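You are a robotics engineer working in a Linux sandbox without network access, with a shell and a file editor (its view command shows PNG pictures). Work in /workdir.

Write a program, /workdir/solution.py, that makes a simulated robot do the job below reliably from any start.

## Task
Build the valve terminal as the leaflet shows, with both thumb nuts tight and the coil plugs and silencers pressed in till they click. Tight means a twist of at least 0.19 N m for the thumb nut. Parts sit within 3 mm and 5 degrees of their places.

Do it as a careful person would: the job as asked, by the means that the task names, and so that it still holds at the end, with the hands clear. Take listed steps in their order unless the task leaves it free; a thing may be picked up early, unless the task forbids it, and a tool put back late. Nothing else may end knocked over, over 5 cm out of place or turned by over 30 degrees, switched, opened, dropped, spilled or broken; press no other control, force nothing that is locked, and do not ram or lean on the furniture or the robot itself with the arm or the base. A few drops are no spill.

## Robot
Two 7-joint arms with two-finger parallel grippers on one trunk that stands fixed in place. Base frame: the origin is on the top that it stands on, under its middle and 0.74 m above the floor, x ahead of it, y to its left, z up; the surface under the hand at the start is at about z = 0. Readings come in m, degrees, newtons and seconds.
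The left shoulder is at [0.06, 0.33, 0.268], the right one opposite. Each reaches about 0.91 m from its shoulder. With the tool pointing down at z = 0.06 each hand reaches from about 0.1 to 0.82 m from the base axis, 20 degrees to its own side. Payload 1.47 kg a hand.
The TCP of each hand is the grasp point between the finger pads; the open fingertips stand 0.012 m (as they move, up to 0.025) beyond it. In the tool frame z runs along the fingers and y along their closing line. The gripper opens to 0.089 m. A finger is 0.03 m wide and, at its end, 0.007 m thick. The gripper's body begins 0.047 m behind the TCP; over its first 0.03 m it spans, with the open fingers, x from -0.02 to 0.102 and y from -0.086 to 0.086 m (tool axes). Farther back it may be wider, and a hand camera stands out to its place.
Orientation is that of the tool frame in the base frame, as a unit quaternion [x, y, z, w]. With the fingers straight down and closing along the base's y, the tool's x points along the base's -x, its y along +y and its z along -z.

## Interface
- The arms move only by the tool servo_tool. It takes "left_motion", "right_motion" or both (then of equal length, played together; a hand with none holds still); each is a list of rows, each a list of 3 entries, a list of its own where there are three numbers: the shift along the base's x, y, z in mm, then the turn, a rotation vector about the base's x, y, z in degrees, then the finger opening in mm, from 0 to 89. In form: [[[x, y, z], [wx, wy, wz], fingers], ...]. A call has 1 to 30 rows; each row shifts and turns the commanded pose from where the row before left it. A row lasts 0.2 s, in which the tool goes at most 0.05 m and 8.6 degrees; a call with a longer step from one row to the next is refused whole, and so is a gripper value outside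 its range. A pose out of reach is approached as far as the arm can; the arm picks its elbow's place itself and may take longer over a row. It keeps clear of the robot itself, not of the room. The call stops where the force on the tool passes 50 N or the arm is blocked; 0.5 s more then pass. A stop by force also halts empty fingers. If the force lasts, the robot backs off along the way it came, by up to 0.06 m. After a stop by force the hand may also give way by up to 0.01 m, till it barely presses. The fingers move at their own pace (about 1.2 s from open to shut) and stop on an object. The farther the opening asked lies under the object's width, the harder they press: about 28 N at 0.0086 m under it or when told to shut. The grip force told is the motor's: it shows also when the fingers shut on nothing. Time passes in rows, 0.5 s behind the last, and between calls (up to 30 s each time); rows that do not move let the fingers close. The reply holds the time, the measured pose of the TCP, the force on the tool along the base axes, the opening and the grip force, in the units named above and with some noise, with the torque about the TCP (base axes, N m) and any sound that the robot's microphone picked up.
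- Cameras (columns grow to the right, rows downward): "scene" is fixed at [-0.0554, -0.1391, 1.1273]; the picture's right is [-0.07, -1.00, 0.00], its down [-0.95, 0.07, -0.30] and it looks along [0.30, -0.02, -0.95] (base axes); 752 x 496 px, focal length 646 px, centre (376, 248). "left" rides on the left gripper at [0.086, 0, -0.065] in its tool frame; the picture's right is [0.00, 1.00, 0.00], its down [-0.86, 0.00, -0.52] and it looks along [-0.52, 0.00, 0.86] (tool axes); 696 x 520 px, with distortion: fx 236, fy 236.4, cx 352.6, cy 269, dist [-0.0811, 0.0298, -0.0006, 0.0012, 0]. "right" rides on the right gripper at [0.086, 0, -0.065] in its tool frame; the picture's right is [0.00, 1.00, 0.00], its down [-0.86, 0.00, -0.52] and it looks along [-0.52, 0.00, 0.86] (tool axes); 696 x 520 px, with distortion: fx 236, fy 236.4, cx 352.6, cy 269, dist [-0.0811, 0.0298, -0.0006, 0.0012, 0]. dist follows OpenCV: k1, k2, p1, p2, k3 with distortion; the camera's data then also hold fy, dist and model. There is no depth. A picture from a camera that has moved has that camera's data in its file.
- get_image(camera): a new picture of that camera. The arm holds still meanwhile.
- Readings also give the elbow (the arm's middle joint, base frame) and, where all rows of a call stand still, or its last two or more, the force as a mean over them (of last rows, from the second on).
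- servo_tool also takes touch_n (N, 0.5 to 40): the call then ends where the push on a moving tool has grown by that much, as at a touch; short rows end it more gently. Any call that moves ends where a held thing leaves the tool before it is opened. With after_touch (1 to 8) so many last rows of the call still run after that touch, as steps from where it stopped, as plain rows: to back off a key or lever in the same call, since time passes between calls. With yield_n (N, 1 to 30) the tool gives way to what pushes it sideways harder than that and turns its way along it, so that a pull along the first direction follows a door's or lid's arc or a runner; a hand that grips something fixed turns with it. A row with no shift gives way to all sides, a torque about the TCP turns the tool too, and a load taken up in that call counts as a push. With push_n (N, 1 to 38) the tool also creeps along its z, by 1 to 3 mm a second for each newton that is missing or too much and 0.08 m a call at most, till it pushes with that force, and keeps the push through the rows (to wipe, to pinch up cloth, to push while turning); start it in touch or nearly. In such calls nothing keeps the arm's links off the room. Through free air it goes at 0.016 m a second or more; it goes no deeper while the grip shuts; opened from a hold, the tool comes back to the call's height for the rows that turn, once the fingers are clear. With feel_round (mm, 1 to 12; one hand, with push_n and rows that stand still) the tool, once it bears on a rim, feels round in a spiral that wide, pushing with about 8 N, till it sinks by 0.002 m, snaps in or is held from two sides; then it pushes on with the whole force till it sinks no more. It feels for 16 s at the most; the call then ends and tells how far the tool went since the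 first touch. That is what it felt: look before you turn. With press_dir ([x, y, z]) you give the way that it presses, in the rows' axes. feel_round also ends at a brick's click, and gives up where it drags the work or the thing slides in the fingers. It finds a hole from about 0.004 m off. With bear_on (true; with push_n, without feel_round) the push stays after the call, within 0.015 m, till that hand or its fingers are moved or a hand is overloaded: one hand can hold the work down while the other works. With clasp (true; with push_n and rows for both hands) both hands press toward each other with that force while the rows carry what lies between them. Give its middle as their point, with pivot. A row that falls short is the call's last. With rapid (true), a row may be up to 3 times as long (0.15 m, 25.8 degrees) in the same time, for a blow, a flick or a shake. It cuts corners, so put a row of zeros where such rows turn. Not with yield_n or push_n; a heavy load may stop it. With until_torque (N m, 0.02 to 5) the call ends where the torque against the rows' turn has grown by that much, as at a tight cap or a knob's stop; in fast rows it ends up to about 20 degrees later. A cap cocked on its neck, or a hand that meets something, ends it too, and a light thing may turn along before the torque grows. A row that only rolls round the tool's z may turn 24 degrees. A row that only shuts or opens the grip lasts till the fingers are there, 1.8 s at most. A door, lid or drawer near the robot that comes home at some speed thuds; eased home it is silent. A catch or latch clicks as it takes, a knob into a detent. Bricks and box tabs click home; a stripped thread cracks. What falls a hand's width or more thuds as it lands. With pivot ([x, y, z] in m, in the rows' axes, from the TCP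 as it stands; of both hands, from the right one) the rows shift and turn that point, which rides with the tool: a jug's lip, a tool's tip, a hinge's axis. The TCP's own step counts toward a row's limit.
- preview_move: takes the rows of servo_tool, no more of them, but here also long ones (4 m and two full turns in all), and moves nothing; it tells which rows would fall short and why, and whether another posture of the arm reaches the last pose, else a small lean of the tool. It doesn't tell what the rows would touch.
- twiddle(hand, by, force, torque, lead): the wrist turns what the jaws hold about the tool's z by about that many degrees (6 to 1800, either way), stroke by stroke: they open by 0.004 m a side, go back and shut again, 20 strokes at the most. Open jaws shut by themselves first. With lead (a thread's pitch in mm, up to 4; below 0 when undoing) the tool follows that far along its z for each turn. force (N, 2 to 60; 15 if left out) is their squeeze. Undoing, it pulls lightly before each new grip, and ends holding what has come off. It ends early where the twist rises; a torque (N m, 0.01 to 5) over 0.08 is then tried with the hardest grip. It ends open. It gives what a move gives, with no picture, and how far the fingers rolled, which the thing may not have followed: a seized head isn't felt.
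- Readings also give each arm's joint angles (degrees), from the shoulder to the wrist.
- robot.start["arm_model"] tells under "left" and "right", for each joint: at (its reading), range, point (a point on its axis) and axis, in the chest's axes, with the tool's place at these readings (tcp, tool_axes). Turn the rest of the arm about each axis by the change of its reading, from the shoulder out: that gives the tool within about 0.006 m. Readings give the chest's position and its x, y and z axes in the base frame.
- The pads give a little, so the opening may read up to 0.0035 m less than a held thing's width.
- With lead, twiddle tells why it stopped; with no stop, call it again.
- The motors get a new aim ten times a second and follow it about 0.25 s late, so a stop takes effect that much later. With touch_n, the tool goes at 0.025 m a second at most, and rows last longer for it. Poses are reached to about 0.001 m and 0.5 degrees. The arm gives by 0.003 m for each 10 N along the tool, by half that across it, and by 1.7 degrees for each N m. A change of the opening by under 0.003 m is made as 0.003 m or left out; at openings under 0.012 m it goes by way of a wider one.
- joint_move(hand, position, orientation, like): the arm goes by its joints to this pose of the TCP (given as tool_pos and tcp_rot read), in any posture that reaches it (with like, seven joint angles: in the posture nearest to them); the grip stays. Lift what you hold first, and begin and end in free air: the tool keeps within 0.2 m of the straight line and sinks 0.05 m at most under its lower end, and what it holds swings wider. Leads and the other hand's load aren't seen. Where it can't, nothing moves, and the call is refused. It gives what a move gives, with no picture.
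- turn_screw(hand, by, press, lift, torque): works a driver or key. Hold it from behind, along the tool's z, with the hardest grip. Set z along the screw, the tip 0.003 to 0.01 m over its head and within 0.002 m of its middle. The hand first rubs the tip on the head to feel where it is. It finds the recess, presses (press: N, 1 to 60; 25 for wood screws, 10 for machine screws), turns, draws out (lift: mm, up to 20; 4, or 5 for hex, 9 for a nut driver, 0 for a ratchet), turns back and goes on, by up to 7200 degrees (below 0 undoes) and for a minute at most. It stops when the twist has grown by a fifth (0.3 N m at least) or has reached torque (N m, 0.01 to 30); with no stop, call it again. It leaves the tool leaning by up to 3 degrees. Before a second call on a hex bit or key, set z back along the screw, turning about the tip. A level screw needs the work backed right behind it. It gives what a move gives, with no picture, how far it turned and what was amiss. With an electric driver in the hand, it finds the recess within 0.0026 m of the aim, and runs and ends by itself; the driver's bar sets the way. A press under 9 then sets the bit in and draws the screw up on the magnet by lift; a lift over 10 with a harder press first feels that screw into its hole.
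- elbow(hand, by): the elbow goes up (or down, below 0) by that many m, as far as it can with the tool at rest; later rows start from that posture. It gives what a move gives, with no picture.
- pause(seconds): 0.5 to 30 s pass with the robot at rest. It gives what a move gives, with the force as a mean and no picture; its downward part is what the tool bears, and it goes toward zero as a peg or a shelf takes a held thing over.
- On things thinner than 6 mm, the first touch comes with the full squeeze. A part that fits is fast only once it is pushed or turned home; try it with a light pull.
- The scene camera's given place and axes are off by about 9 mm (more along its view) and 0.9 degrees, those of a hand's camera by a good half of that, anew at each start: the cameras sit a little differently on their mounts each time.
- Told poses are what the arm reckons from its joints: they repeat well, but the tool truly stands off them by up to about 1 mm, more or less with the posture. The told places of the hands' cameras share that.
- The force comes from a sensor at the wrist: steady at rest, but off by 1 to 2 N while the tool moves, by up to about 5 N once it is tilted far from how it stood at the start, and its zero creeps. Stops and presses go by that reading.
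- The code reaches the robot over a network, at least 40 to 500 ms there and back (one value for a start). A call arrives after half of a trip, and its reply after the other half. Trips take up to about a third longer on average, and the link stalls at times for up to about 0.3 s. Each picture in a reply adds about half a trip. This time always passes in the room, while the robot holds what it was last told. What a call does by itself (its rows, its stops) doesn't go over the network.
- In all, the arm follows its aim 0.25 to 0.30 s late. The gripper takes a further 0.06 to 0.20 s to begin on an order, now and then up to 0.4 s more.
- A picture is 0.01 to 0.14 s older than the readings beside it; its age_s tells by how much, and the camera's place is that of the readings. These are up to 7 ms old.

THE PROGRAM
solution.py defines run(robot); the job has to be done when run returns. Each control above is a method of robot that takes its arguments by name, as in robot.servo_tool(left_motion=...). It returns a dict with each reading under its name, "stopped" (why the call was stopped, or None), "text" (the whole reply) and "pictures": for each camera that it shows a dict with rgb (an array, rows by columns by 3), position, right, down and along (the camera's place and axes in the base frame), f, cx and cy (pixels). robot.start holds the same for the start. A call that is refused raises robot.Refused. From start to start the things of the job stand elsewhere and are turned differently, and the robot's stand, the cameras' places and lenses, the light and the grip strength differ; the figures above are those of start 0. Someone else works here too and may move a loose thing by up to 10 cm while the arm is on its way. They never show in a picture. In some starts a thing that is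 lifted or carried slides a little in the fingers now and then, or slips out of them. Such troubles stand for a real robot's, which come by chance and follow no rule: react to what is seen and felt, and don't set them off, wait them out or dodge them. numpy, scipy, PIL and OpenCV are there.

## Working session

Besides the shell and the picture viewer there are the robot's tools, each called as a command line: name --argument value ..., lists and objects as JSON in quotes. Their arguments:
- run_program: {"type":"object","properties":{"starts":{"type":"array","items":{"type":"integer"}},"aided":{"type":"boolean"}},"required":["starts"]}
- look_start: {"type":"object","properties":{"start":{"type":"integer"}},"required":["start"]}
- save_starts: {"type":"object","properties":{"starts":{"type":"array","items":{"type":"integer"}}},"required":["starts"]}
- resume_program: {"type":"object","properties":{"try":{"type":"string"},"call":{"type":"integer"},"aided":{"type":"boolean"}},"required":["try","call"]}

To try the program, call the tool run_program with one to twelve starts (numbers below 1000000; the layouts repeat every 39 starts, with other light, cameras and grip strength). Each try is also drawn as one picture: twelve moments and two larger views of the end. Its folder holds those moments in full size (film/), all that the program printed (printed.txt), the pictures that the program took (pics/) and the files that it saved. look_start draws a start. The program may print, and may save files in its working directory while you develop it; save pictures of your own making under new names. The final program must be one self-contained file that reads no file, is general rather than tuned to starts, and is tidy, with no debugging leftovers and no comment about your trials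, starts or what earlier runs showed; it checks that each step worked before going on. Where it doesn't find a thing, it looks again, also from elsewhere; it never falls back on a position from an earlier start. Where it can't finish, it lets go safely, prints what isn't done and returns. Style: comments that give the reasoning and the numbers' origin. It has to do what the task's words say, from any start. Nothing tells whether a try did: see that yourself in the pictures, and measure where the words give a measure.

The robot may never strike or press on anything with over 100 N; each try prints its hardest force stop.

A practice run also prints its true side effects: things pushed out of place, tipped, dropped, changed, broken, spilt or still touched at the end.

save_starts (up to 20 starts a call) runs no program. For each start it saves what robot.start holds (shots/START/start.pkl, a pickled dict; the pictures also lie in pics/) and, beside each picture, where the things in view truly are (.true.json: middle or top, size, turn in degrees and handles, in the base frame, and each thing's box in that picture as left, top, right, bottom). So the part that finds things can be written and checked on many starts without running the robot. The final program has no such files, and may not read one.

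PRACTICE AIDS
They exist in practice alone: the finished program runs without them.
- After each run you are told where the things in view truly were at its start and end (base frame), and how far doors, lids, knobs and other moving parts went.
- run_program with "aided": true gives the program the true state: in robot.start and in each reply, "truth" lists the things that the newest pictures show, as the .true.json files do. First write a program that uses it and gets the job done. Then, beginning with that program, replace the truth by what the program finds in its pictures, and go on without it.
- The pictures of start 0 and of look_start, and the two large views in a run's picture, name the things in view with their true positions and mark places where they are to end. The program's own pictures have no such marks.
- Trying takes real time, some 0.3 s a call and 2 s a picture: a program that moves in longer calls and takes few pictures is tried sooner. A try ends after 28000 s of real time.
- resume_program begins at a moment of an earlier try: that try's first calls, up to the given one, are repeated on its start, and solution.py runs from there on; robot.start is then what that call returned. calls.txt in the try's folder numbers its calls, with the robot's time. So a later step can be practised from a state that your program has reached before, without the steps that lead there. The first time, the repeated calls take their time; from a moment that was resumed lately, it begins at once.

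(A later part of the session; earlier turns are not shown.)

```bash
cd /workdir && cat src/70_lookout.py
```

```text
# ---------------------------------------------------------------- looking about

Viewpoint = namedtuple("Viewpoint", "cost arm joints tool")
Clue = namedtuple("Clue", "weight kind point")  # a place worth studying for a missing part
GRID = np.stack(np.meshgrid(np.arange(-600.0, 601, 20), np.arange(-370.0, 401, 20), [8.0]), -1)[:, :, 0]  # over the table


class Lookout:
    """Takes the pictures, and keeps what the bench knows in step with them."""

    def __init__(self, bench):
        self.bench, self.rig = bench, bench.rig
        self.sightings, self.sheets = [], []
        self.upset = set()  # kinds of which a part may have fallen over
        self.clues, self.followed, self.last_loss = [], [], 0 * Z
        self.doubt = np.ones(GRID.shape[:2])  # how much it is worth looking at each cell of the grid

    def viewpoints(self, arm, point, height, ahead):
        """From all round, easy postures with the fingers down that have a point this far below and ahead of the camera."""
        space, mount = self.bench.space(arm, parked=True), arm.camera.told_mount
        place = shift(-ahead, 0, height) @ DOWN @ shift(*-mount[:3, 3])
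        tools = np.array([shift(*point) @ turn(yaw * Z) @ place for yaw in range(0, 360, 30)])
        found = []
        for tool in tools[space.for_hand(tools, hand_spheres(WIDEST), FLOOR - MARGIN) > MARGIN + 2]:
            eye = (tool @ mount)[:3, 3]
            if not any(solids.hide(eye, point[None])[0] for solids in (space.room, space.column)):
                joints, cost = arm.reach([tool], space) or (None, np.inf)
                if cost < AWKWARD:  # the arm that is out already saves parking it
                    found.append(Viewpoint(cost + 10 * (not self.rig.other(arm).parked), arm, joints, tool))
        return found

    def visit(self, options, cost=lambda option: option.cost):
        """Takes a picture from the best viewpoint that the arm gets to; gives the arm and the view, or None."""
        for option in sorted(options, key=cost)[:4]:
            try:
                self.bench.send(option.arm, option.joints, opening=WIDEST)
                return option.arm, option.arm.look()
            except Setback:
                continue
        return None

    # ------------------------------------------------ the fixed scene

    def sight(self, arm, view):
        """Measures the manifold in a picture and adjusts it, and the cameras, to all measures so far."""
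        cover = Obstacles((view.tool, solid) for solid in arm.cover(12))
        sighting = sight_manifold(view, cover, self.bench.manifold)
        if sighting:
            self.sightings.append(sighting)
            self.bench.manifold = calibrate([each.camera for each in self.rig.arms], self.sightings)

    def begin(self):
        """Finds the manifold, has each camera see it from all sides to learn where that camera sits, and reads these views."""
        bench, views = self.bench, [(arm, arm.view_of(self.rig.robot.start)) for arm in self.rig.arms]
        for arm, view in views:
            self.sight(arm, view)
        if bench.manifold is None:
            self.seek_manifold()
        bench.fixtures = [(bench.manifold, solid) for solid in SURROUNDINGS]
        bench.fixtures += [(bench.manifold @ pose, solid) for pose, solid in LEAFLET_ZONE]
        for arm in self.rig.arms:
            arm.choose_parking(bench.space(arm, parked=True))
        for arm in self.rig.arms[::-1]:
            options = [option for x in (-45, 45) for option in self.viewpoints(arm, apply(bench.manifold, (x, 0, 45)), 210, 100)]
            for _ in range(7):
                if sum(sighting.view.camera is arm.camera for sighting in self.sightings) > 3:
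                    break
                taken = np.array([view.tool for each, view in views if each is arm])

                def sameness(option):
                    steps = difference(taken, np.broadcast_to(option.tool, taken.shape))
                    return option.cost - (0.1 * length(steps[:, :2]).clip(0, 150) + 0.6 * length(steps[:, 3:]).clip(0, 70)).min()

                if seen := self.visit(options, sameness):
                    views.append(seen)
                    self.sight(*seen)
        self.find_leaflet(views)
        for arm, view in views[2:]:
            self.observe(arm, view)

    def seek_manifold(self):
        """Looks for the manifold from well above the leaflet, over the middle of each arm's reach."""
        for arm, y, yaw in itertools.product(self.rig.arms, (0, 150, -150), (0, 40, -40)):
            tool = shift(300, y, 400) @ turn(yaw * Z) @ DOWN
            posture = arm.reach([tool], self.bench.space(arm, parked=True))
            if seen := posture and self.visit([Viewpoint(posture.cost, arm, posture.joints, tool)]):
                self.sight(*seen)
            if self.bench.manifold is not None:
                return
        raise Setback("the manifold is nowhere to be seen")

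    def find_leaflet(self, views):
        """Fits the leaflet to where paper hides the table, and keeps the arms off its true place from then on."""
        bench, samples = self.bench, []
        for arm, view in views:
            evidence = self.evidence(arm, view, [])
            pixels = np.flatnonzero(evidence.colours == TABLE_TOP)[::17]
            gains = evidence.gain(evidence.coarse_tones.reshape(-1, 3)[pixels], LIGHT, TABLE_TOP)
            samples.append((view.eye, evidence.rays[pixels], gains))

        def paper(values):
            tents = [Obstacles(leaflet(pose)[1:]) for pose in bench.manifold @ planar(values)]
            return np.array([sum(gains[tent.cast(eye, rays)[1] >= 0].sum() for eye, rays, gains in samples) for tent in tents])

        guesses = np.array(list(itertools.product(range(-150, 151, 60), range(215, 320, 25), range(-16, 17, 8))), float)
        best, _ = climb(paper, guesses, np.array([210, 100]), steps=(10, 6, 4, 3, 2, 1))
        self.sheets = leaflet(bench.manifold @ planar(best[None])[0], grown=8)
        bench.fixtures = [(bench.manifold, solid) for solid in SURROUNDINGS] + self.sheets

    # ------------------------------------------------ the parts

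    def scene(self, arm, tool, things, grown=2.5):
        """What an arm's camera has before it: the fixed scene, the robot, and these things."""
        posed = [(self.bench.manifold, solid) for solid in [TABLE] + MANIFOLD.solids] + self.sheets
        posed += [(tool, solid) for solid in arm.cover(grown)]
        return posed + self.bench.body + [solid for thing in things for solid in thing.solids]

    def evidence(self, arm, view, things):
        return Evidence(view, self.scene(arm, view.tool, things))

    def covered(self, arm, tool):
        """Which cells of the grid an arm's camera sees from this tool pose, near enough to be sure of a plug."""
        eye, cells = tool @ arm.camera.mount, apply(self.bench.manifold, GRID.reshape(-1, 3))
        seen = arm.camera.shows(arm.camera.pixels(apply(inverse(eye), cells)), 15) & (length(cells - eye[:3, 3]) < 450)
        seen[seen] = ~Obstacles(self.scene(arm, tool, self.bench.things)).hide(eye[:3, 3], cells[seen], grown=3)
        return seen.reshape(GRID.shape[:2])

    def observe(self, arm, view):
        """Reads a picture: a part that it gainsays, or shows much better than before, is found anew."""
        things = self.bench.things
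        evidence, doubted = self.evidence(arm, view, [thing for thing in things if thing.fitted]), []
        for thing in sorted((thing for thing in things if not thing.fitted), key=lambda thing: length(thing.middle - view.eye)):
            seen = evidence.appraise(thing.kind.shape, thing.pose)
            judged = seen.share > 0.4 and length(thing.middle - view.eye) < FARTHEST - 60
            if judged and (seen.fit < 0.1 or seen.sharpness > 1.25 * thing.sharpness):
                doubted.append((thing, seen))
            else:
                evidence.paint(thing.solids)
        wanted = {kind for kind in KINDS if sum(thing.kind is kind and thing.fitted for thing in things) < kind.count}
        fresh = detect(evidence, wanted, self.upset)
        taken = Obstacles(solid for thing in fresh for solid in thing.solids)
        for thing, seen in doubted:
            if seen.fit < 0 or taken.clearance(carry(thing.pose, thing.kind.spheres)) < -3:
                things.remove(thing)
                self.suspect(thing.middle, 0.3 * (seen.fit < 0))
        for thing in fresh:
            same = [old for old, _ in doubted if old.kind is thing.kind and np.less(thing.gap_to(old.pose), (6, 20)).all()]
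            thing.unsure = same[0].unsure if same else thing.kind in self.upset
        things += fresh
        for kind in KINDS:  # where there seem to be too many, the least sure are old places or illusions
            ranked = sorted((thing for thing in things if thing.kind is kind),
                            key=lambda thing: -thing.trust - 9 * thing.fitted - 4 * thing.studied - 0.5 * (thing in fresh))
            for thing in ranked[kind.count:]:
                things.remove(thing)
        self.doubt[self.covered(arm, view.tool)] *= 0.15
        for kind in filter(self.bench.missing, self.upset):
            for area, patch in evidence.patches([TELLTALE[kind]], anywhere=True):
                point = view.eye + unit(evidence.rays[patch].mean(0)) * (np.median(evidence.depth.ravel()[patch]) - 15)
                self.clues.append(Clue(min(area, 400) / (100 + length(point - self.last_loss)), kind, point))

    def confirm(self, arm, view, thing):
        """Whether a picture shows a part within a few mm of where it is thought to be; its pose is refined on the way."""
        cover = Obstacles(self.scene(arm, view.tool, [other for other in self.bench.things if other is not thing], grown=0))
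        return refine(view, thing, cover, stiffness((1.5, 1.5, 0.3, 0.2, 0.2, 3))) > 0.4

    def miss(self, kind, point):
        """Notes that a part was lost at a point."""
        self.upset.add(kind)
        self.suspect(point, 3)
        self.clues, self.followed, self.last_loss = [Clue(0, kind, point)], [], point

    def suspect(self, point, weight=1.0):
        """Makes the next search begin round this point."""
        self.doubt += weight * np.exp(-0.5 * (length((apply(self.bench.manifold, GRID) - point)[..., :2]) / 90) ** 2)

    def search(self):
        """Takes and reads one more picture, of the part of the table that is most in doubt."""
        bench, cells = self.bench, apply(self.bench.manifold, GRID)
        body = Obstacles(self.scene(self.rig.arms[0], raised(DOWN, 1000), bench.things)[1:])
        free = body.clearance(np.dstack([cells, np.zeros(cells.shape[:2])])[..., None, :]) > 8
        # Parts are laid out within reach, and seldom behind the leaflet or at the table's rim.
        worth = free * np.exp(-(length(GRID[..., :2] / (560, 330)) / 1.1) ** 4)
        for _ in range(8):
            most = cv2.GaussianBlur(self.doubt * worth, (0, 0), 3) * free
            point = cells.reshape(-1, 3)[most.argmax()]
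            options = [option for arm in self.rig.arms for height, ahead in ((250, 70), (230, 210))
                       for option in self.viewpoints(arm, point, height, ahead)]
            stake = (self.doubt * worth * (length(cells - point) < 300)).sum()
            seen = self.visit(options, lambda option: option.cost
                              - 80 * (self.doubt * worth)[self.covered(option.arm, option.tool)].sum() / stake)
            self.doubt[length(cells - point) < 70] *= 0.3
            if seen:
                return self.observe(*seen)
        raise Setback("the arms find no place to look from")

    def survey(self):
        """Looks about till the whole kit is known, so that no hand comes down on a part unseen."""
        for _ in range(10):
            if any(map(self.bench.missing, KINDS)):
                self.search()

    def find(self, kind):
        """The loose parts of a kind; one that is missing is searched for first, as it may lie in the way."""
        for count in range(20):
            if not self.bench.missing(kind):
                break
            if count == 7:  # the terminal itself has the best hiding places
                self.upset.add(kind)
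                self.clues += [Clue(0, kind, apply(self.bench.manifold, (x, 0, 70))) for x in (0, -130, 130)]
            clues = [clue for clue in self.clues if clue.kind is kind and all(length(clue.point - point) > 45 for point in self.followed)]
            if clues and count % 2 == 0:
                self.followed.append(max(clues, key=lambda clue: clue.weight).point)
                self.study(kind, self.followed[-1])
            else:
                self.search()
        if not self.bench.loose(kind):
            raise Setback(f"no {kind.name} is to be found")
        return self.bench.loose(kind)

    def study(self, kind, point, guess=None):
        """Takes pictures of a point from three sides and finds a part there, in place of the guess if there is one."""
        options = [option for arm in self.rig.arms for height, ahead in ((165, 70), (160, 135), (240, 120))
                   for option in self.viewpoints(arm, point, height, ahead)]
        views = []

        def sameness(option):
            line = (option.tool @ option.arm.camera.mount)[:3, 3] - point
            apart = min([length(unit(line) - unit(view.eye - point)) for _, view in views] + [0.9])
            return option.cost + 0.15 * length(line) - 80 * apart + 15 * bool(views and option.arm is not views[-1][0])

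        for _ in range(3):
            if seen := self.visit(options, sameness):
                views.append(seen)
        others = [thing for thing in self.bench.things if thing is not guess]
        if found := views and reconstruct([self.evidence(arm, view, others) for arm, view in views], kind, point):
            self.bench.things[:] = others + [found]
            return
        if guess:
            guess.sharpness = 0
        for arm, view in views:
            self.observe(arm, view)
        for thing in self.bench.loose(kind):  # what single pictures make of it has to do
            thing.unsure &= length(thing.middle - point) > 20

    def inspect(self, thing):
        """Looks closely at a part that is unsure, or was only seen from afar; tells whether it did."""
        point = np.append(thing.middle[:2], apply(thing.pose, thing.kind.shape.edge_points)[:, 2].max() + 3)
        if thing.unsure:
            self.study(thing.kind, point, thing)
            return True
        if thing.sharpness > 0.7 or thing.inspected:
            return False
        thing.inspected = True
        for height, ahead in ((165, 70), (190, 150), (260, 60)):
            if seen := self.visit([option for arm in self.rig.arms for option in self.viewpoints(arm, point, height, ahead)]):
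                self.observe(*seen)
                return True
        return False
```

```bash
cd /workdir && cat src/80_handling.py
```

```text
# ---------------------------------------------------------------- picking up and putting down

class Hold:
    """A part between an arm's fingers, with its pose in the tool's frame."""

    def __init__(self, thing, move):
        self.thing, self.move, self.arm, self.shape = thing, move, move.arm, thing.kind.shape
        # Closing, the fingers centre the part and square it up; along their faces it stays as it lay.
        to_middle = shift(*self.shape.middle)
        planned = inverse(move.grasp.tool) @ to_middle
        step = difference(planned, inverse(self.arm.tool) @ thing.pose @ to_middle) * (1, 0, 1, 0, 1, 0)
        self.pose = moved(planned, step) @ inverse(to_middle)

    @property
    def lost(self):
        return self.arm.opening < self.move.grasp.width - 4.5  # the pads give by up to 3.5

    def measure(self, view):
        """Finds the part in the fingers, where it may have slid downward and outward, and gives its edges' support."""
        cover, slide = Obstacles((view.tool, solid) for solid in self.arm.cover(0)), unit(view.tool[:3, 2] - Z)
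        axes = frame(np.cross(view.tool[:3, 1], slide), view.tool[:3, 1], slide, 0 * Z)
        # The camera lies in the plane that a part can swivel in, so only the long bar shows a swivel.
        swivels = (0, -4, 4) if self.thing.kind is CLAMP else (0,)
        guesses = [shift(*(slid * slide)) @ view.tool @ turn(angle * Y) @ self.pose for slid in (0, 2, 4.5) for angle in swivels]
        fits = [best_fit(view, self.shape, some, cover, stiffness((0.05, 0.5, 0.5, 0.1, 0.05 + max(swivels), 0.1), axes))
                for some in (guesses[:1], guesses)]
        pose, backing = fits[int(fits[1][1] > fits[0][1] + 0.1)]
        self.pose = inverse(view.tool) @ pose
        self.arm.load = carry(self.pose, self.thing.kind.spheres)
        return backing


class Hands:
    """Takes parts from the table and puts them back on it."""

    def __init__(self, lookout):
        self.lookout, self.bench = lookout, lookout.bench
        self.hold = None

    def look_again(self, arm, thing):
        """Finds a part anew in this arm's picture, and gives it as it now lies; it has to be about where it was."""
        view = arm.look()
        if thing.studied and self.lookout.confirm(arm, view, thing):
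            return thing
        thing.sharpness = 0
        self.lookout.observe(arm, view)
        near = [other for other in self.bench.loose(thing.kind) if length(other.middle - thing.middle) < 20]
        if not near:
            raise Setback(f"the {thing.kind.name} is no longer there")
        return min(near, key=lambda other: length(other.middle - thing.middle))

    def approach(self, arm, access, tool):
        """Takes an empty hand over a pose of the tool."""
        with self.bench.barring(arm, tool):
            self.bench.send(arm, access.joints, access.opening)

    def pick(self, thing, move):
        """Takes a part and lifts it into free air."""
        bench, arm, kind, grasp = self.bench, move.arm, thing.kind, move.grasp
        self.approach(arm, move.pick, move.pick.pose @ grasp.tool)
        thing = self.look_again(arm, thing)
        pose = kind.twin_near(thing.pose, move.pick.pose)
        access = bench.access(arm, bench.space(arm, thing), kind, grasp, pose[None], PICK_GAPS)
        if access is None or thing.gap_to(move.pick.pose)[1] > 20:
            raise Setback(f"the {kind.name} lies otherwise than it seemed")
        move, tool = move._replace(pick=access), pose @ grasp.tool
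        if access.opening != move.pick.opening or abs(arm.asked - access.opening) > 0.5:
            arm.grip(access.opening)
        thing.sharpness, thing.unsure = 0, True  # should this fail, the part is to be read anew and studied
        with bench.barring(arm, tool):
            arm.go(access.hover)
            arm.go(raised(tool, LIFT), touch_n=8)
            arm.go(tool, pace=5, touch_n=8, rest=1)

        # Someone may have moved it meanwhile; if not, this closest look tells best how it will sit in the fingers.
        thing.pose = pose
        if not self.lookout.confirm(arm, arm.look(), thing):
            raise Setback(f"the {kind.name} is not between the fingers")
        arm.grip(0)
        if abs(arm.opening - grasp.width + 1.5) > 3:
            arm.grip(access.opening)
            raise Setback(f"the fingers did not close on the {kind.name} as they should")
        bench.things.remove(thing)
        self.hold = Hold(thing, move)
        arm.load = carry(self.hold.pose, kind.spheres)
        arm.go(raised(tool, LIFT), pace=12)
        arm.go(access.hover, pace=15)

    def carry_to(self, access):
        hold = self.hold
        try:
            self.bench.send(hold.arm, access.joints)
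        except Setback:
            if not hold.lost:
                self.bench.barred.append((hold.arm.side, access.pose @ hold.move.grasp.tool))
            raise

    def let_go(self, opening):
        """Opens the fingers, and gives the part as it stays behind."""
        hold, self.hold = self.hold, None
        thing, hold.arm.load = Thing(hold.thing.kind, hold.arm.tool @ hold.pose), hold.arm.load[:0]
        self.bench.things.append(thing)
        hold.arm.grip(opening)
        return thing

    def set_down(self, access):
        """Puts the held part on the table, by touch."""
        hold, arm = self.hold, self.hold.arm
        self.carry_to(access)
        hold.measure(arm.look())
        # However the part sits in the fingers now, the hand keeps its planned tilt and only stops higher or lower.
        tool = access.pose @ hold.move.grasp.tool
        planned, held = (apply(pose, hold.shape.edge_points)[:, 2].min() for pose in (access.pose, tool @ hold.pose))
        tool = raised(tool, max(planned - held, -1))
        arm.go(raised(tool, LIFT), touch_n=8)
        if not arm.servo(raised(tool, 6), pace=5, touch_n=5):  # a part that has swivelled far touches sooner
            arm.servo(raised(tool, -3), pace=1.5, touch_n=3)
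        if hold.lost:
            raise Setback(f"the {hold.thing.kind.name} slipped")
        self.let_go(access.opening)
        self.lookout.upset.add(hold.thing.kind)
        self.withdraw(arm)
        self.lookout.observe(arm, arm.look())

    def drag(self, thing, drag):
        """Slides a part over the table, pressing on it with the shut fingertips, whose pads grip better than the table does."""
        arm, was = drag.arm, thing.middle
        self.approach(arm, drag.access, drag.access.pose)
        thing = self.look_again(arm, thing)
        if length(thing.middle - was) > 4:
            raise Setback(f"the {thing.kind.name} lies otherwise than it seemed")
        tool = shift(*(thing.middle - was)) @ drag.access.pose
        with self.bench.barring(arm, tool):
            arm.go(raised(tool, LIFT), touch_n=8)
            arm.go(raised(tool, 5), pace=5, touch_n=8)
        arm.servo(raised(tool, -8), pace=1.5, touch_n=3)
        arm.servo(raised(arm.aim, -1.5), rest=1)  # the arm gives, and so presses with some 5 N
        arm.servo(shift(*drag.way) @ arm.aim, pace=4, touch_n=15)
        thing.pose, thing.sharpness = shift(*((arm.tool - tool)[:3, 3] * (1, 1, 0))) @ thing.pose, 0
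        self.lookout.upset.add(thing.kind)
        self.withdraw(arm)
        self.lookout.observe(arm, arm.look())

    def withdraw(self, arm):
        """Takes a hand up into free air."""
        space, hand = self.bench.space(arm), hand_spheres(arm.opening)
        if space.for_hand(arm.tool[None], np.vstack([hand, arm.load]), FLOOR - MARGIN)[0] <= MARGIN:
            above = raised(arm.aim, LIFT)
            hover = space.way_up(above, hand, arm.load)
            arm.servo(above, pace=12)
            arm.servo(raised(above, 70) if hover is None else hover)

    def recover(self):
        """After a setback: puts down what is still held, frees the hands, and looks at where it happened."""
        hold = self.hold
        if hold and not hold.lost:
            self.withdraw(hold.arm)
            for access in self.bench.lodgings(hold.thing, hold.move):
                with contextlib.suppress(Setback):
                    self.set_down(access)
                if not self.hold or hold.lost:
                    break
                self.withdraw(hold.arm)
            else:  # no way anywhere: down to whatever lies below, so that nothing falls
                hold.arm.servo(raised(hold.arm.aim, -hold.arm.aim[2, 3]), pace=3, touch_n=4)
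                self.let_go(hold.arm.opening + 6).unsure = True
        if self.hold:
            self.lookout.miss(hold.thing.kind, np.minimum(hold.arm.tool[:3, 3], (np.inf, np.inf, 60)))
            self.hold, hold.arm.load = None, hold.arm.load[:0]
        for arm in self.bench.rig.arms:
            if not arm.parked:
                self.withdraw(arm)
                self.lookout.observe(arm, arm.look())
```

```bash
cd /workdir && cat src/90_job.py
```

```text
# ---------------------------------------------------------------- the job

# A step of the leaflet: its part's place on the manifold, and three heights over that: from which the part slides on to it,
# at which it comes to rest (a nut on the thread's start, a push fit on its catch), and under which it is safe to let go.
Step = namedtuple("Step", "name kind place depth rest safe")
BAR_FOOT, NUT_FOOT = DECK + 30, DECK + 40
# A valve that has swivelled by 4 degrees in the fingers stays 2 mm high till it is let go.
STEPS = [Step(f"{kind.name} in station {number}", kind, shift(STATIONS[number - 1], 0, DECK), 6, 0, 3.3)
         for number, kind in ((1, WHITE), (2, BLUE), (3, WHITE), (5, BLUE), (4, BLANK))]
STEPS += [Step("clamp bar", CLAMP, shift(0, STUDS[0][1], BAR_FOOT), STUD_TOP - BAR_FOOT + 1, 0, 3.5)]
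STEPS += [Step(f"{side} thumb nut", THUMB, shift(x, y, NUT_FOOT), STUD_TOP - NUT_FOOT, 6, 8.8)
          for side, (x, y) in zip(("left", "right"), STUDS)]
STEPS += [Step(f"coil plug in station {number}", COIL_PLUG, shift(STATIONS[number - 1], COIL_Y, DECK + COIL_TOP), 7.5, 4, 5.9)
          for number in (1, 2, 3, 5)]
STEPS += [Step(f"{side} silencer", MUFFLER, shift(x, y, PORT_TOP - STEM), STEM, 1.5, 8.5) for side, (x, y) in zip(("left", "right"), PORTS)]

PUSH_FITS = (COIL_PLUG, MUFFLER)
NUTS = [step for step in STEPS if step.kind is THUMB]
Task = namedtuple("Task", "name action step")

PITCH = 1.0  # of the M6 studs
TIGHT = 0.26  # N m: the 0.19 that the task asks for, and a third more for the wrist's reading


@functools.lru_cache(maxsize=2)
def terminal(names):
    """The manifold with the parts of these steps on it, as one shape."""
    parts = [solid._replace(centre=solid.centre + step.place[:3, 3]) for step in STEPS if step.name in names
             for solid in step.kind.shape.solids]
    return Shape("terminal", MANIFOLD.solids + parts, spacing=1.5)


class Job:
    """Goes through the leaflet's steps, and checks each."""

    def __init__(self, robot):
        self.rig = Rig(robot)
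        self.bench = Bench(self.rig)
        self.lookout = Lookout(self.bench)
        self.hands = Hands(self.lookout)
        self.fitted = {}  # the things in place, by their steps' names
        self.tasks = []
        for step in STEPS:
            self.tasks.append(Task(f"fitting the {step.name}", self.install, step))
            if step.kind in PUSH_FITS:
                self.tasks.append(Task(f"pressing in the {step.name}", self.press_home, step))
            if step is NUTS[-1]:  # a nut tightened alone would lever the bar's other end up, so they take turns
                self.tasks += [Task(f"{verb} the {nut.name}", self.tighten, nut)
                               for verb, nut in zip(("tightening", "tightening", "retightening"), (step, *NUTS))]
        self.done = set()  # the tasks' names
        self.setbacks = Counter()

    def left(self):
        return [task for task in self.tasks if task.name not in self.done]

    def build(self):
        self.lookout.begin()
        self.lookout.survey()
        for _ in range(8):
            if self.attempt(Task("making room", self.make_room, None)):
                break
        tries = Counter()
        while self.left():
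            task = self.left()[0]
            tries[task.name] += 1
            if tries[task.name] > 30 or max(self.setbacks.values(), default=0) > 4:
                raise Setback(f"{task.name} does not succeed")
            if self.attempt(task):
                self.done.add(task.name)

    def attempt(self, task):
        """Has one go at a task, and clears up if that fails; tells whether the task is done."""
        try:
            return task.action(task.step)
        except Setback as setback:
            print(f"{task.name}: {setback}")
            self.setbacks[task.name, str(setback)] += 1
            self.hands.recover()
            return False

    def finish(self):
        """Lets go and takes both hands well away."""
        if self.bench.manifold is not None:
            self.hands.recover()
            for arm in self.rig.arms:
                with contextlib.suppress(Setback):  # an arm that finds no way stays where it is, in free air
                    arm.travel(arm.parking, self.bench.space(arm))

    # ------------------------------------------------ getting a part to its place

    def make_room(self, _):
        """Moves one part that the growing terminal would hem in into the open; tells whether there was none."""
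        bench, last = self.bench, {step.kind: index for index, step in enumerate(STEPS)}
        for thing in [thing for thing in bench.things if thing.kind in last]:
            later = [(bench.manifold @ step.place, solid) for step in STEPS[:last[thing.kind]] for solid in step.kind.shape.solids]
            near = Obstacles([(bench.manifold, SKYLINE)]).clearance(carry(thing.pose, thing.kind.spheres), 100) < 100
            if near and later and bench.hemmed_in(thing, later):
                if self.lookout.inspect(thing):
                    return False
                if self.shift(thing, bench.plan(thing, bench.manifold @ STEPS[last[thing.kind]].place, put_downs=(1,))):
                    return False
        return True

    def shift(self, thing, move):
        """Puts a part down elsewhere by a move, or drags it if there is none; tells whether there was a way."""
        if move:
            self.hands.pick(thing, move)
            self.hands.set_down(move.place)
        elif move := self.bench.plan_drag(thing):
            self.hands.drag(thing, move)
        return bool(move)

    def install(self, step):
        """Makes one move towards a step; tells whether its part is in place now."""
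        goal = self.bench.manifold @ step.place
        things = sorted(self.lookout.find(step.kind), key=lambda thing: length(thing.middle - goal[:3, 3]))
        for thing in things:
            if thing.unsure:
                self.lookout.inspect(thing)
                return False
            step_off = difference(goal, step.kind.twin_near(thing.pose, goal))
            # A part that was lost from sight may stand on its place after all; till it is made fast, it may lean there.
            if length(step_off[:2]) < 2.5 and -2.5 < step_off[2] < step.safe and length(step_off[3:5]) < (12 if step.rest else 3):
                return self.adopt(step, thing, step_off[2])
        # One that has fallen may lie in the others' way, and so goes first.
        for thing, move in itertools.chain(self.choices([thing for thing in things if thing.studied], goal), self.choices(things, goal)):
            if self.lookout.inspect(thing):
                return False
            if move and move.fits:
                self.hands.pick(thing, move)
                return self.insert(step)
            if self.shift(thing, move):
                return False
        self.bench.barred.clear()
        raise Setback(f"there is no way to get hold of the {step.kind.name}")

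    def choices(self, things, goal):
        """Parts with their first moves towards a goal: easy ones, then ones by way of the table, then with no move at all."""
        easy = [(thing, move) for thing in things if (move := self.bench.plan(thing, goal, (0,))) and move_cost(move) < AWKWARD]
        yield from sorted(easy, key=lambda choice: move_cost(choice[1]))
        yield from ((thing, move) for thing in things if (move := self.bench.plan(thing, goal)))
        yield from ((thing, None) for thing in things)

    def adopt(self, step, thing, height):
        """Books a part as standing on its place, this high over its seat."""
        thing.pose, thing.fitted, thing.height = self.bench.manifold @ step.place, True, height
        self.fitted[step.name] = thing
        return True

    def manifold_in(self, arm, view, step, extra=()):
        """The manifold's pose as this picture shows it round a step's place, which cancels the errors of arm and camera."""
        shape = terminal(frozenset(self.fitted) - {step.name}).around(step.place[:3, 3], 100 + step.kind.shape.bounds.half[0])
        loose = [solid for thing in self.bench.things if not thing.fitted for solid in thing.solids]
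        cover = Obstacles([(view.tool, solid) for solid in arm.cover(1.5)] + loose + list(extra))
        return fit_pose(shape, self.bench.manifold, [(view, cover)], stiffness((0.8, 0.8, 0.5, 0.15, 0.15, 0.15)), (5, 4, 3, 2, 1.5, 1.5))

    def aim(self, step):
        """The tool's pose that puts the held part in its place, from one picture that shows both."""
        hold, arm = self.hands.hold, self.hands.hold.arm
        view = arm.look()
        if hold.lost or hold.measure(view) < 0.3:
            raise Setback(f"the {step.kind.name} does not sit well in the fingers")
        manifold = self.manifold_in(arm, view, step, [(view.tool @ hold.pose, solid) for solid in hold.shape.solids])
        tool = manifold @ inverse(self.bench.manifold) @ hold.move.place.pose @ inverse(hold.pose)
        # The planned pose has room; one that makes up for a slide may not.
        way = np.array([raised(tool, height) for height in (0, 8, 16, 30)])
        if (self.bench.space(arm).for_hand(way, hand_spheres(hold.move.grasp.width)).min() < -1
                or length(difference(tool, hold.move.place.pose @ hold.move.grasp.tool)[3:]) > 20):
            raise Setback(f"the {step.kind.name} has slid too far in the fingers")
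        return tool

    def insert(self, step):
        """Takes the held part to its place and makes it fast there."""
        hands, hold, arm = self.hands, self.hands.hold, self.hands.hold.arm
        self.rig.heard = ""
        hands.carry_to(hold.move.place)
        tool = self.aim(step)
        arm.go(raised(tool, max(LIFT, step.depth + 12)), touch_n=8)
        for _ in range(3):
            arm.go(raised(tool, step.depth + 8), touch_n=8, rest=1)
            tool = self.aim(step)
            arm.go(raised(tool, step.depth + 3), touch_n=8, rest=1)
            if self.seat(step, arm, tool):
                break
            if hold.lost:
                raise Setback(f"the {step.kind.name} slipped")
            arm.servo(raised(arm.aim, step.depth + 8 + tool[2, 3] - arm.aim[2, 3]), pace=8)
        else:
            raise Setback(f"the {step.kind.name} does not go in")
        thing = hands.let_go(hold.move.place.opening)
        self.adopt(step, thing, arm.tool[2, 3] - tool[2, 3])
        if step.kind is THUMB:
            self.run_down(step, arm, tool)
        hands.withdraw(arm)
        if step.kind not in PUSH_FITS and abs(self.locate(step, arm)) > 2.5:  # a push fit is checked as it is pressed
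            self.lose(step)
        return True

    def seat(self, step, arm, tool):
        """Lowers the part by touch and feels for its way in if it stands on a rim; tells whether it came to rest."""
        unloaded = arm.force
        arm.servo(raised(arm.aim, -step.depth - 8), pace=2, touch_n=5)
        if arm.tool[2, 3] - tool[2, 3] > step.rest + 1.5 and not self.hands.hold.lost:
            arm.servo(rest=3, push_n=8, feel_round=3, press_dir=[0, 0, -1])
            arm.relax(unloaded)
        off = (arm.tool - tool)[:3, 3]
        return not self.hands.hold.lost and length(off[:2]) < 4 and -3 < off[2] < step.safe

    def locate(self, step, arm):
        """Looks for a part that was let go on its place; gives how high it stands above its seat."""
        view, thing = arm.look(), self.fitted[step.name]
        place = self.manifold_in(arm, view, step) @ step.place
        cover = Obstacles(self.lookout.scene(arm, view.tool, [other for other in self.bench.things if other is not thing], grown=1))
        guesses = [raised(place, height) for height in np.arange(0, step.depth + 2, 3)]
        pose, backing = best_fit(view, step.kind.shape, guesses, cover, stiffness((0.3, 0.3, 3, 0.5, 0.5, 0.5)))
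        if backing < 0.45:
            self.lose(step)
        thing.height = pose[2, 3] - place[2, 3]
        return thing.height

    def lose(self, step):
        """Takes back a step whose part is not where it should be, so that the place is studied."""
        thing = self.fitted.pop(step.name)
        self.done -= {task.name for task in self.tasks if task.step is step}
        thing.pose, thing.fitted, thing.sharpness, thing.unsure = raised(thing.pose, thing.height), False, np.inf, True
        self.lookout.miss(step.kind, thing.middle)
        raise Setback(f"the {step.kind.name} is not seen on its place")

    # ------------------------------------------------ the nuts

    def twiddle(self, arm, degrees, **options):
        reply = self.rig.call("twiddle", hand=arm.side, by=degrees, force=15, lead=PITCH * np.sign(degrees), **options)
        arm.aim, arm.asked = arm.tool, arm.opening
        return reply

    def grip_nut(self, arm, tool, height):
        """Brings the open fingers round a nut, however the wrist is rolled."""
        arm.go(shift(*(tool[:3, 3] + height * Z - arm.aim[:3, 3])) @ arm.aim, pace=5, touch_n=8, rest=1)

    def run_down(self, step, arm, tool):
        """Turns a nut down its stud till it is just clear of the bar."""
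        for _ in range(6):
            height = self.locate(step, arm)
            if height < 0.9:
                return
            self.grip_nut(arm, tool, height)
            if self.twiddle(arm, max(90, 360 * min(height - 0.3, 4) / PITCH))["stopped"] and height < 5:
                return

    def come_over(self, step, grasps, gap):
        """Brings a hand plumb over a part on its place; gives the arm and the tool's pose for one of these grasps."""
        bench, thing = self.bench, self.fitted[step.name]
        options = [(access.cost + grasp.cost + 20 * arm.parked, arm, grasp, access) for arm in self.rig.arms for grasp in grasps
                   if (access := bench.access(arm, bench.space(arm, thing, parked=True), step.kind, grasp, thing.pose[None], (gap,)))]
        if not options:
            bench.barred.clear()
            raise Setback("neither hand gets at it")
        _, arm, grasp, access = min(options, key=lambda option: option[0])
        self.hands.approach(arm, access, access.pose @ grasp.tool)
        tool = self.manifold_in(arm, arm.look(), step, thing.solids) @ step.place @ grasp.tool
        with self.bench.barring(arm, tool):
            arm.go(raised(tool, LIFT), touch_n=8)
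        return arm, tool

    def tighten(self, step):
        arm, tool = self.come_over(step, [THUMB.fitting[0]._replace(tool=twin @ THUMB.fitting[0].tool) for twin in THUMB.twins[::3]], 6)
        if self.fitted[step.name].height > 2.5:
            self.grip_nut(arm, tool, self.fitted[step.name].height)
            self.run_down(step, arm, tool)
        stalls = 0
        for _ in range(5):
            self.grip_nut(arm, tool, 1)
            reply = self.twiddle(arm, 720, torque=TIGHT)
            # It is tight once a fresh grip meets the whole torque at once, or a second grip meets it too.
            if "rose to the torque" in (reply["stopped"] or ""):
                stalls += 1 + (reply["fingers rolled"] < 45)
            if stalls > 1:
                self.hands.withdraw(arm)
                return True
        raise Setback("it does not get tight")

    # ------------------------------------------------ the push fits

    def press_home(self, step):
        """Presses a plug or silencer in with the shut fingertips, which unlike a grip leave it free to line itself up."""
        top = 2 * step.kind.shape.middle
        arm, tool = self.come_over(step, pinch(top, -Z, X, 0) + pinch(top, -Z, Y, 0), 0)
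        for force in (22, 30, 36):  # push fits take up to 30 N
            # The fingertips have to meet its top between these heights.
            if arm.servo(raised(tool, step.safe + 3), pace=3, touch_n=6) or not arm.servo(raised(tool, -7), pace=2, touch_n=3):
                self.lose(step)
            arm.press(force, yield_n=2)
            if clicked := "snap" in self.rig.heard:
                break
        height = arm.tool[2, 3] - tool[2, 3]
        self.hands.withdraw(arm)
        if height < (2.5 if clicked else 1.5):
            return True
        # It has jammed askew; a squeeze from either side sets it upright.
        for closing in X, Y:
            arm, tool = self.come_over(step, pinch(top - 14 * Z, -Z, closing, step.kind.fitting[0].width), 3)
            arm.go(raised(tool, height), pace=5, touch_n=8, rest=1)
            opening = arm.asked
            arm.grip(0)
            arm.grip(opening)
            self.hands.withdraw(arm)
        raise Setback(f"it stays {height:.1f} mm high")


def run(robot):
    job = Job(robot)
    try:
        job.build()
    except Setback as setback:
        print(f"Stopped: {setback}. Not done: {', '.join(task.name for task in job.left())}.")
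    job.finish()
```

```bash
cd /workdir && cat dev/dbg.py dev/stress.py dev/core.py dev/t51.py dev/t52.py dev/t47.py; cat lg.sh
```

```text
import pickle, os, time, traceback
np.set_printoptions(suppress=True, precision=2, linewidth=250)
LOG = open('log.txt', 'w')
def log(*a): print(*a, file=LOG, flush=True)
SKIP = ('left_', 'right_', 'chest', 't:', 'left joints', 'right joints')
G = dict(n=0, pics=0, truth=[], job=None, t0=time.time())
_call = Rig.call
def _logged(self, control, **a):
    try: r = _call(self, control, **a)
    except self.robot.Refused as e:
        G['n'] += 1; log('   REFUSED', control, e, np.round(a.get('like', 0))); raise
    G['n'] += 1
    if r.get('truth') is not None and r.get('pictures'): G['truth'] = r['truth']
    keys = {k: v for k, v in r.items() if not k.startswith(SKIP) and not k.startswith('stopped') and k not in ('text', 'pictures', 'truth', 't', 'stopped', 'taken')}
    side = a.get('hand') or a.get('camera') or ('left' if 'left_motion' in a else 'right')
    arm = self.arms[side == 'right']
    opts = {k: v for k, v in a.items() if not k.endswith('_motion') and k not in ('position', 'orientation', 'like', 'hand', 'camera', 'press_dir')}
    extra = 'dq %.1f' % np.abs(arm.joints - a['like']).max() if control == 'joint_move' else ''
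    if control == 'get_image':
        G['pics'] += 1; job = G['job']; P = dict(r['pictures'][side]); P['rgb'] = cv2.imencode('.png', np.asarray(P['rgb'], np.uint8))[1]
        h = job.hands.hold
        pickle.dump(dict(P=P, truth=r.get('truth'), state={k: v for k, v in self.arms[0].readings.items() if k not in ('pictures', 'truth', 'text', 'arm_model')},
                         things=[(t.kind.name, t.pose, t.fitted, t.sharpness, t.trust) for t in job.bench.things], fitted=list(job.fitted), n=G['n'],
                         hold=h and (h.thing.kind.name, h.pose, tuple(h.move.grasp))), open('%03d_%s.pkl' % (G['pics'], side[0]), 'wb'))
        log('  #%d PIC %03d_%s' % (G['n'], G['pics'], side[0]), 'by', traceback.extract_stack()[-3].name); return r
    log('  #%d %.0fs %s %s' % (G['n'], self.arms[0].readings['t'], control[:5], side[0]), opts or '', arm.tool[:3, 3].round(1), 'F', arm.force, 'w %.1f' % arm.opening, 'T', arm.torque, 'q', arm.joints.round().astype(int), 'dR', difference(G.get('ref', arm.tool), arm.tool)[3:].round(1) if control != 'joint_move' and 'ref' in G else '', (r.get('stopped') or '')[:70], keys or '', extra)
    return r
Rig.call = _logged
def wrap(cls, name, after=None, before=None):
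    old = getattr(cls, name)
    def new(self, *a, **k):
        b = before(self, *a, **k) if before else None
        r = old(self, *a, **k)
        if after: after(self, r, b, *a, **k)
        return r
    setattr(cls, name, new)
def truth_near(c, d=20): return [(u['name'][-6:], (1000 * np.array(u['centre']) - c).round(1), u['yaw'], u['tilt']) for u in G['truth'] if length(1000 * np.array(u['centre']) - c) < d]
def _begun(self, *a):
    b = self.bench; pickle.dump((b.manifold, [x.camera.mount for x in b.rig.arms]), open('cal.pkl', 'wb')); pickle.dump(self.sheets[0][0], open('tent.pkl', 'wb'))
    log('BEGUN M', b.manifold[:2, 3], round(heading(b.manifold), 1), len(self.sightings), 'tent', self.sheets[0][0][:2, 3], [difference(x.camera.told_mount, x.camera.mount) for x in b.rig.arms])
wrap(Lookout, 'begin', _begun)
def _obs(self, r, b, arm, view):
    old, t0 = b; now = self.bench.things
    f = lambda t: '%s(%.0f,%.0f,%.0f|%.0f s%.1f t%.1f)' % (t.kind.name.replace('silencer holder', 'holder')[:5], *t.middle, heading(t.pose), t.sharpness, t.trust)
    log('   obs %d things %.1fs' % (len(now), time.time() - t0), ' '.join('-' + f(t) for t in old if t not in now and not any(length(u.middle - t.middle) < 8 and u.kind is t.kind for u in now)), ' '.join('+' + f(t) for t in now if t not in old))
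wrap(Lookout, 'observe', _obs, lambda self, *a: (list(self.bench.things), time.time()))
def _rec(evidences, kind, point):
    t0 = time.time(); r = _reconstruct(evidences, kind, point)
    log('STUDY', kind.name, point.round(), len(evidences), 'views ->', r and (r.middle.round(1), 'up', r.pose[2, :3].round(2), 'yaw %.0f' % heading(r.pose)), '%.0fs' % (time.time() - t0), 'truth', truth_near(r.middle if r else point, 20 if r else 80)); return r
_reconstruct, reconstruct = reconstruct, _rec
wrap(Job, 'lose', None, lambda self, step: log('LOSE', step.name, 'b %.2f' % G.get('backing', 0), truth_near(apply(self.bench.manifold @ step.place, step.kind.shape.middle), 40)))
wrap(Lookout, 'search', None, lambda self: log('SEARCH'))
wrap(Lookout, 'inspect', lambda self, r, b, t: r and log('INSPECTED', t.kind.name, t.middle))
wrap(Hands, 'drag', lambda self, r, b, t, d: log('   truth after', truth_near(b, 80)), lambda self, t, d: (log('DRAG', t.kind.name, t.middle.round(), d.arm.side, 'way', d.way.round(), 'tool z', d.access.pose[:3, 2], 'cost %.0f' % d.access.cost), t.middle)[1])
wrap(Job, 'attempt', lambda self, r, b, task: log('DONE' if r else 'AGAIN', task.name, '%.0fs' % self.rig.arms[0].readings['t']))
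wrap(Hands, 'pick', None, lambda self, t, m: log('PICK', t.kind.name, t.middle.round(), m.arm.side, 'fits' if m.fits else 'STAGE to %s' % m.place.pose[:3, 3].round(), 'cost %.0f %.0f %.0f' % (m.grasp.cost, m.pick.cost, m.place.cost), 'real %.0f' % (time.time() - G['t0'])))
def _held(self, r, b, thing, move):
    tm = shift(*self.shape.middle); log('   hold vs plan', difference(inverse(move.grasp.tool) @ tm, self.pose @ tm))
wrap(Hold, '__init__', _held)
def _meas(self, r, b, view):
    tm = shift(*self.shape.middle); log('   measure %.2f' % r, difference(b @ tm, self.pose @ tm), 'truth', truth_near(apply(view.tool @ self.pose, self.shape.middle)))
wrap(Hold, 'measure', _meas, lambda self, v: self.pose)
wrap(Job, 'manifold_in', lambda self, r, b, arm, view, step, *a: log('   manifold', difference(self.bench.manifold @ step.place, r @ step.place)))
wrap(Job, 'seat', lambda self, r, b, step, arm, tool: log('SEAT', step.name, r, 'from', b, 'to', difference(tool, arm.tool)), lambda self, step, arm, tool: (G.update(ref=tool), difference(tool, arm.tool))[1])
wrap(Job, 'come_over', lambda self, r, b, *a: G.update(ref=r[1]))
wrap(Hands, 'withdraw', lambda *a: G.pop('ref', 0))
wrap(Job, 'locate', lambda self, r, b, step, arm: log('   locate %.1f b %.2f' % (r, G['backing']), truth_near(apply(self.bench.manifold @ step.place, step.kind.shape.middle))))
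_bf = best_fit
def best_fit(*a):
    r = _bf(*a); G['backing'] = r[1]; return r
_refine = refine
def refine(view, thing, cover, prior):
    p = thing.middle; r = _refine(view, thing, cover, prior)
    if prior is not ON_TABLE: log('   low %.2f' % r, thing.middle - p, 'truth', truth_near(thing.middle))
    return r
_print = print
def print(*a, **k):
    if 'file' not in k: log('SAY', *a)
    _print(*a, **k)
wrap(Job, '__init__', lambda self, r, b, robot: (G.update(job=self), pickle.dump(robot.start, open('start.pkl', 'wb'))))
_run = run
def run(robot):
    try: _run(robot)
    except Exception: log(traceback.format_exc()); raise
    finally: print('real %.0f cpu %.0f sim %.0f calls %d pics %d fitted %d' % (time.time() - G['t0'], time.process_time(), G['job'].rig.arms[0].readings['t'], G['n'], G['pics'], len(G['job'].fitted)))
# development only: lets parts fall on purpose, to practise the recovery
ST = dict(rng=None, done=set(), count=None, P=float(0.75))
_carry = Hands.carry_to
def _stress_carry(self, access):
    job = G['job']; name = job.left()[0].name
    if ST['rng'] is None: ST['rng'] = np.random.default_rng(int(abs(self.bench.manifold[0, 3]) * 1000) + SEED)
    rng = ST['rng']; ST['count'] = None
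    if name not in ST['done'] and not ST.get('busy'):
        ST['done'].add(name)
        if rng.random() < CHANCE.get(self.hold.thing.kind.name, 0.5): ST['count'] = int(rng.choice([0, 1, 1, 2, 3, 9]))
    if ST['count'] == 0: _drop(self.hold.arm)
    _carry(self, access)
    if ST['count']: _drop(self.hold.arm)
def _drop(arm):
    ST['count'] = None; job = G['job']; h = job.hands.hold; rng = ST['rng']; sp = job.bench.space(arm)
    for _ in range(20):
        way = 22 * spoke(rng.uniform(0, 7)) + 3 * Z
        tools = np.array([shift(*(k * way)) @ arm.aim for k in range(1, 5)])
        if sp.for_hand(tools, np.vstack([hand_spheres(arm.opening + 10), arm.load])).min() > 8: break
    else: way = 3 * Z
    log('FORCED DROP', h.thing.kind.name, arm.tool[:3, 3].round())
    rows = [[way.tolist(), [0, 0, 0], arm.opening + 12] for _ in range(4)]
    job.rig.call('servo_tool', **{arm.side + '_motion': rows}); arm.aim = shift(*(4 * way)) @ arm.aim
    arm.grip(0)
    raise Setback('forced drop')
_jump = Arm._jump
def _stress_jump(self, joints):
    r = _jump(self, joints); h = G['job'].hands.hold
    if r and h and h.arm is self and ST['count']:
        ST['count'] -= 1
        if ST['count'] == 0: _drop(self)
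    return r
Hands.carry_to, Arm._jump = _stress_carry, _stress_jump
_recover = Hands.recover
def _stress_recover(self):
    ST['busy'] = True; ST['count'] = None
    try: _recover(self)
    finally: ST['busy'] = False
Hands.recover = _stress_recover
SEED = 0
CHANCE = {'white valve': 0.5, 'blue valve': 0.4, 'blanking block': 1, 'clamp bar': 0.8, 'thumb nut': 0.9, 'coil plug': 0.5, 'silencer': 0.6}
import sys,glob,pickle,json,time,os
sys.path.insert(0,'/workdir/dev'); sys.path.insert(0,'/workdir')
for _f in sorted(glob.glob('/workdir/src/*.py')): exec(compile(open(_f).read(),_f,'exec'))
from mont import mont
np.set_printoptions(suppress=True,precision=2,linewidth=200)
def load(f):
    d=pickle.load(open(f,'rb'))
    if isinstance(d,dict) and 'P' in d and np.ndim(d['P']['rgb'])<3: d['P']['rgb']=cv2.imdecode(d['P']['rgb'],1)
    return d
def tool_of(st,h):
    T=shift(*(1000*np.array(st[h+'_tool_pos']))); T[:3,:3]=Rotation.from_quat(st[h+'_tcp_rot']).as_matrix(); return T
def start_view(s,h):
    d=load(f'/workdir/shots/{s}/start.pkl'); T=tool_of(d,h); c=Camera(d['pictures'][h],T)
    return View(c,d['pictures'][h],1000*d[h+'_grip_width'])
def file_view(f,cam,h):
    d=load(f); return View(cam,d['P'],1000*d['state'][h+'_grip_width'])
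NOTHING=Obstacles([])
def overlay(view,items,scale=1,around=None,size=None,cover=NOTHING,gamma=0.8):
    im=(255*(np.clip(view.rgb[:,:,::-1],0,255)/255)**gamma).astype(np.uint8); o=np.zeros(2)
    if around is not None:
        c=view.pixels(np.array([around]))[0]; o=np.round(c-np.array(size)/2)
        im=cv2.warpAffine(im,np.array([[1,0,-o[0]],[0,1,-o[1]]],float),tuple(size))
    im=cv2.resize(im,None,fx=scale,fy=scale,interpolation=cv2.INTER_CUBIC)
    for shape,pose in items:
        p=apply(pose,shape.outline(apply(inverse(pose),view.eye))[0])
        if len(p)==0: continue
        p=p[~cover.hide(view.eye,p-2*unit(p-view.eye),0.6)]
        if len(p)==0: continue
        for u in (view.pixels(p)-o+0.5)*scale-0.5:
            if np.abs(u).max()<1e4: cv2.circle(im,tuple(np.round(u).astype(int)),0 if scale<2 else 1,(0,255,0),-1)
    return cv2.rotate(im,cv2.ROTATE_180)
def label(im,t): cv2.putText(im,t,(4,14),0,0.45,(0,255,255),1); return im
def truth_pose(t):
    n=t['name']; c=1000*np.array(t['centre'])
    return c,t['yaw'],t['tilt']
class Fake:
    def __init__(self,start): self.start=start
    class Refused(Exception): pass
def load_run(d):
    """rig, bench (calibrated) and a list of (name, arm, view, data) for a logged run"""
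    rig=Rig(Fake(load(d+'/start.pkl'))); b=Bench(rig); b.manifold,mounts=load(d+'/cal.pkl')
    for a,m in zip(rig.arms,mounts): a.camera.mount=m
    out=[]
    for f in sorted(glob.glob(d+'/[0-9][0-9][0-9]_*.pkl')):
        D=load(f); n=os.path.basename(f)[:-4]; a=rig.arms[n[4]=='r']; out.append((n,a,D))
    return rig,b,out
def enter(rig,a,D):
    for arm in rig.arms: arm.note(D['state'])
    return a.view_of({'pictures':{a.side:D['P']}})
import inspect as _i
def diag_reconstruct():
    """reconstruct() with its locals kept in DIAG"""
    s=open('/workdir/src/68_reading.py').read(); s=s[s.index('def reconstruct'):]
    k=s.rindex('    return thing if'); s=s[:k]+'    DIAG.clear(); DIAG.update(locals())\n'+s[k:]
    g=globals(); exec(s,g); return g['reconstruct']
DIAG={}
from core import *
# reconstruct known things from the logged views nearest to them
KK={k.name:k for k in KINDS}
reconstruct=diag_reconstruct(); ims=[]
d='runs/'+sys.argv[1]; rig,b,out=load_run(d); lo=Lookout(b); lo.sheets=leaflet(load(d+'/tent.pkl'),8)
def mk(t):
    x=Thing(KK[t[0]],t[1]); x.fitted=t[2]; return x
for i0 in eval(sys.argv[2]):
  things=[mk(t) for t in out[i0][2]['things']]
  sig=lambda D:[(u['name'],1000*np.array(u['centre'])) for u in D['truth'] or []]
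  for th in things:
    if th.kind is STAND or (len(sys.argv)>3 and not th.fitted): continue
    c=[]
    for n,a,D in out[max(0,i0-12):i0+12]:
        if D['hold']: continue
        tr=[p for nm,p in sig(D) if length(p-th.middle)<6]
        if tr:
            v=enter(rig,a,D); r=length(v.eye-th.middle)
            if r<330: c.append((r,n,a,D,v,tr[0]))
    ch=[]
    while c and len(ch)<3:
        x=min(c,key=lambda x:x[0]*0.15-80*min([length(unit(x[4].eye-th.middle)-unit(y[4].eye-th.middle)) for y in ch]+[0.9])); ch.append(x); c=[y for y in c if y is not x]
    if len(ch)<3: continue
    ev=[]
    for r,n,a,D,v,tr in ch:
        enter(rig,a,D); ev.append(lo.evidence(a,v,[mk(t) for t in D['things'] or out[i0][2]['things'] if length(mk(t).middle-th.middle)>8]))
    t0=time.time(); f=reconstruct(ev,th.kind,th.middle+np.random.normal(0,15,3))
    g=DIAG['thing']; print('ok' if f else 'NONE',np.round(g.gap_to(th.pose),1),'fit %.2f back %.2f share %.2f'%(DIAG['fit'],DIAG['backings'][DIAG['best']],DIAG['judged']/DIAG['whole']),'merit',DIAG['merits'].round(),DIAG['backings'],'true',DIAG['merit'](th.pose[None]).round(),round(support(th.kind.shape,th.pose,DIAG['sights']),2))
    ims+=[label(overlay(e.view,[(g.kind.shape,g.pose)],2,th.middle,(130,110)),th.kind.name[:8]+(' ok' if f else ' NONE')) for e in ev]
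    print('     ',th.kind.name,th.fitted,[(x[1],round(x[0])) for x in ch],f and (np.round(f.gap_to(th.pose),1),(f.middle-ch[0][5]).round(1),f.pose[2,:3].round(2)),'%.1fs'%(time.time()-t0),flush=True)
cv2.imwrite('v/out%s.png'%(len(sys.argv)>3),mont(ims,6))
from core import *
# crops round a true thing: run name-substring pics...
rig,b,out=load_run('runs/'+sys.argv[1]); ims=[]
for pic in sys.argv[4:]:
    n,a,D=[o for o in out if o[0].startswith(pic)][0]; v=enter(rig,a,D)
    c=[u for u in D['truth'] if sys.argv[2] in u['name']]
    if not c: continue
    u=min(c,key=lambda u:length(1000*np.array(u['centre'])-v.tool[:3,3])); p=1000*np.array(u['centre'])
    s=float(sys.argv[3]); ims.append(label(overlay(v,[],s,p,(int(390/s),int(330/s)),gamma=0.55),'%s tilt %d'%(n,u['tilt'])))
cv2.imwrite('v/out.png',mont(ims,4))
from core import *
KK={k.name:k for k in KINDS}
ims=[]
for c in sys.argv[2:]:
    s,pic=c.split(':')[:2]
    rig,b,out=load_run(f'runs/{s}')
    i=[k for k,o in enumerate(out) if o[0].startswith(pic)][0]; n,a,D=out[i]; v=enter(rig,a,D)
    things=out[min(i+1,len(out)-1)][2]['things']
    ims.append(label(overlay(v,[(KK[t[0]].shape,t[1]) for t in things],float(sys.argv[1])),c))
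    print(c,[(u['name'],(1000*np.array(u['centre'])).round().tolist(),u['yaw'],u['tilt']) for u in D['truth'] or [] if length(1000*np.array(u['centre'])-v.tool[:3,3])<140])
cv2.imwrite('v/out.png',mont(ims,2))
#!/bin/bash
for d in runs/$1*; do f=$d/log.txt; echo "== $d"
grep -vE "^  #" $f | cut -c1-${2:-200}; grep -E "left the|reach|sound|passed its|blocked" $f | cut -c1-300; done
```

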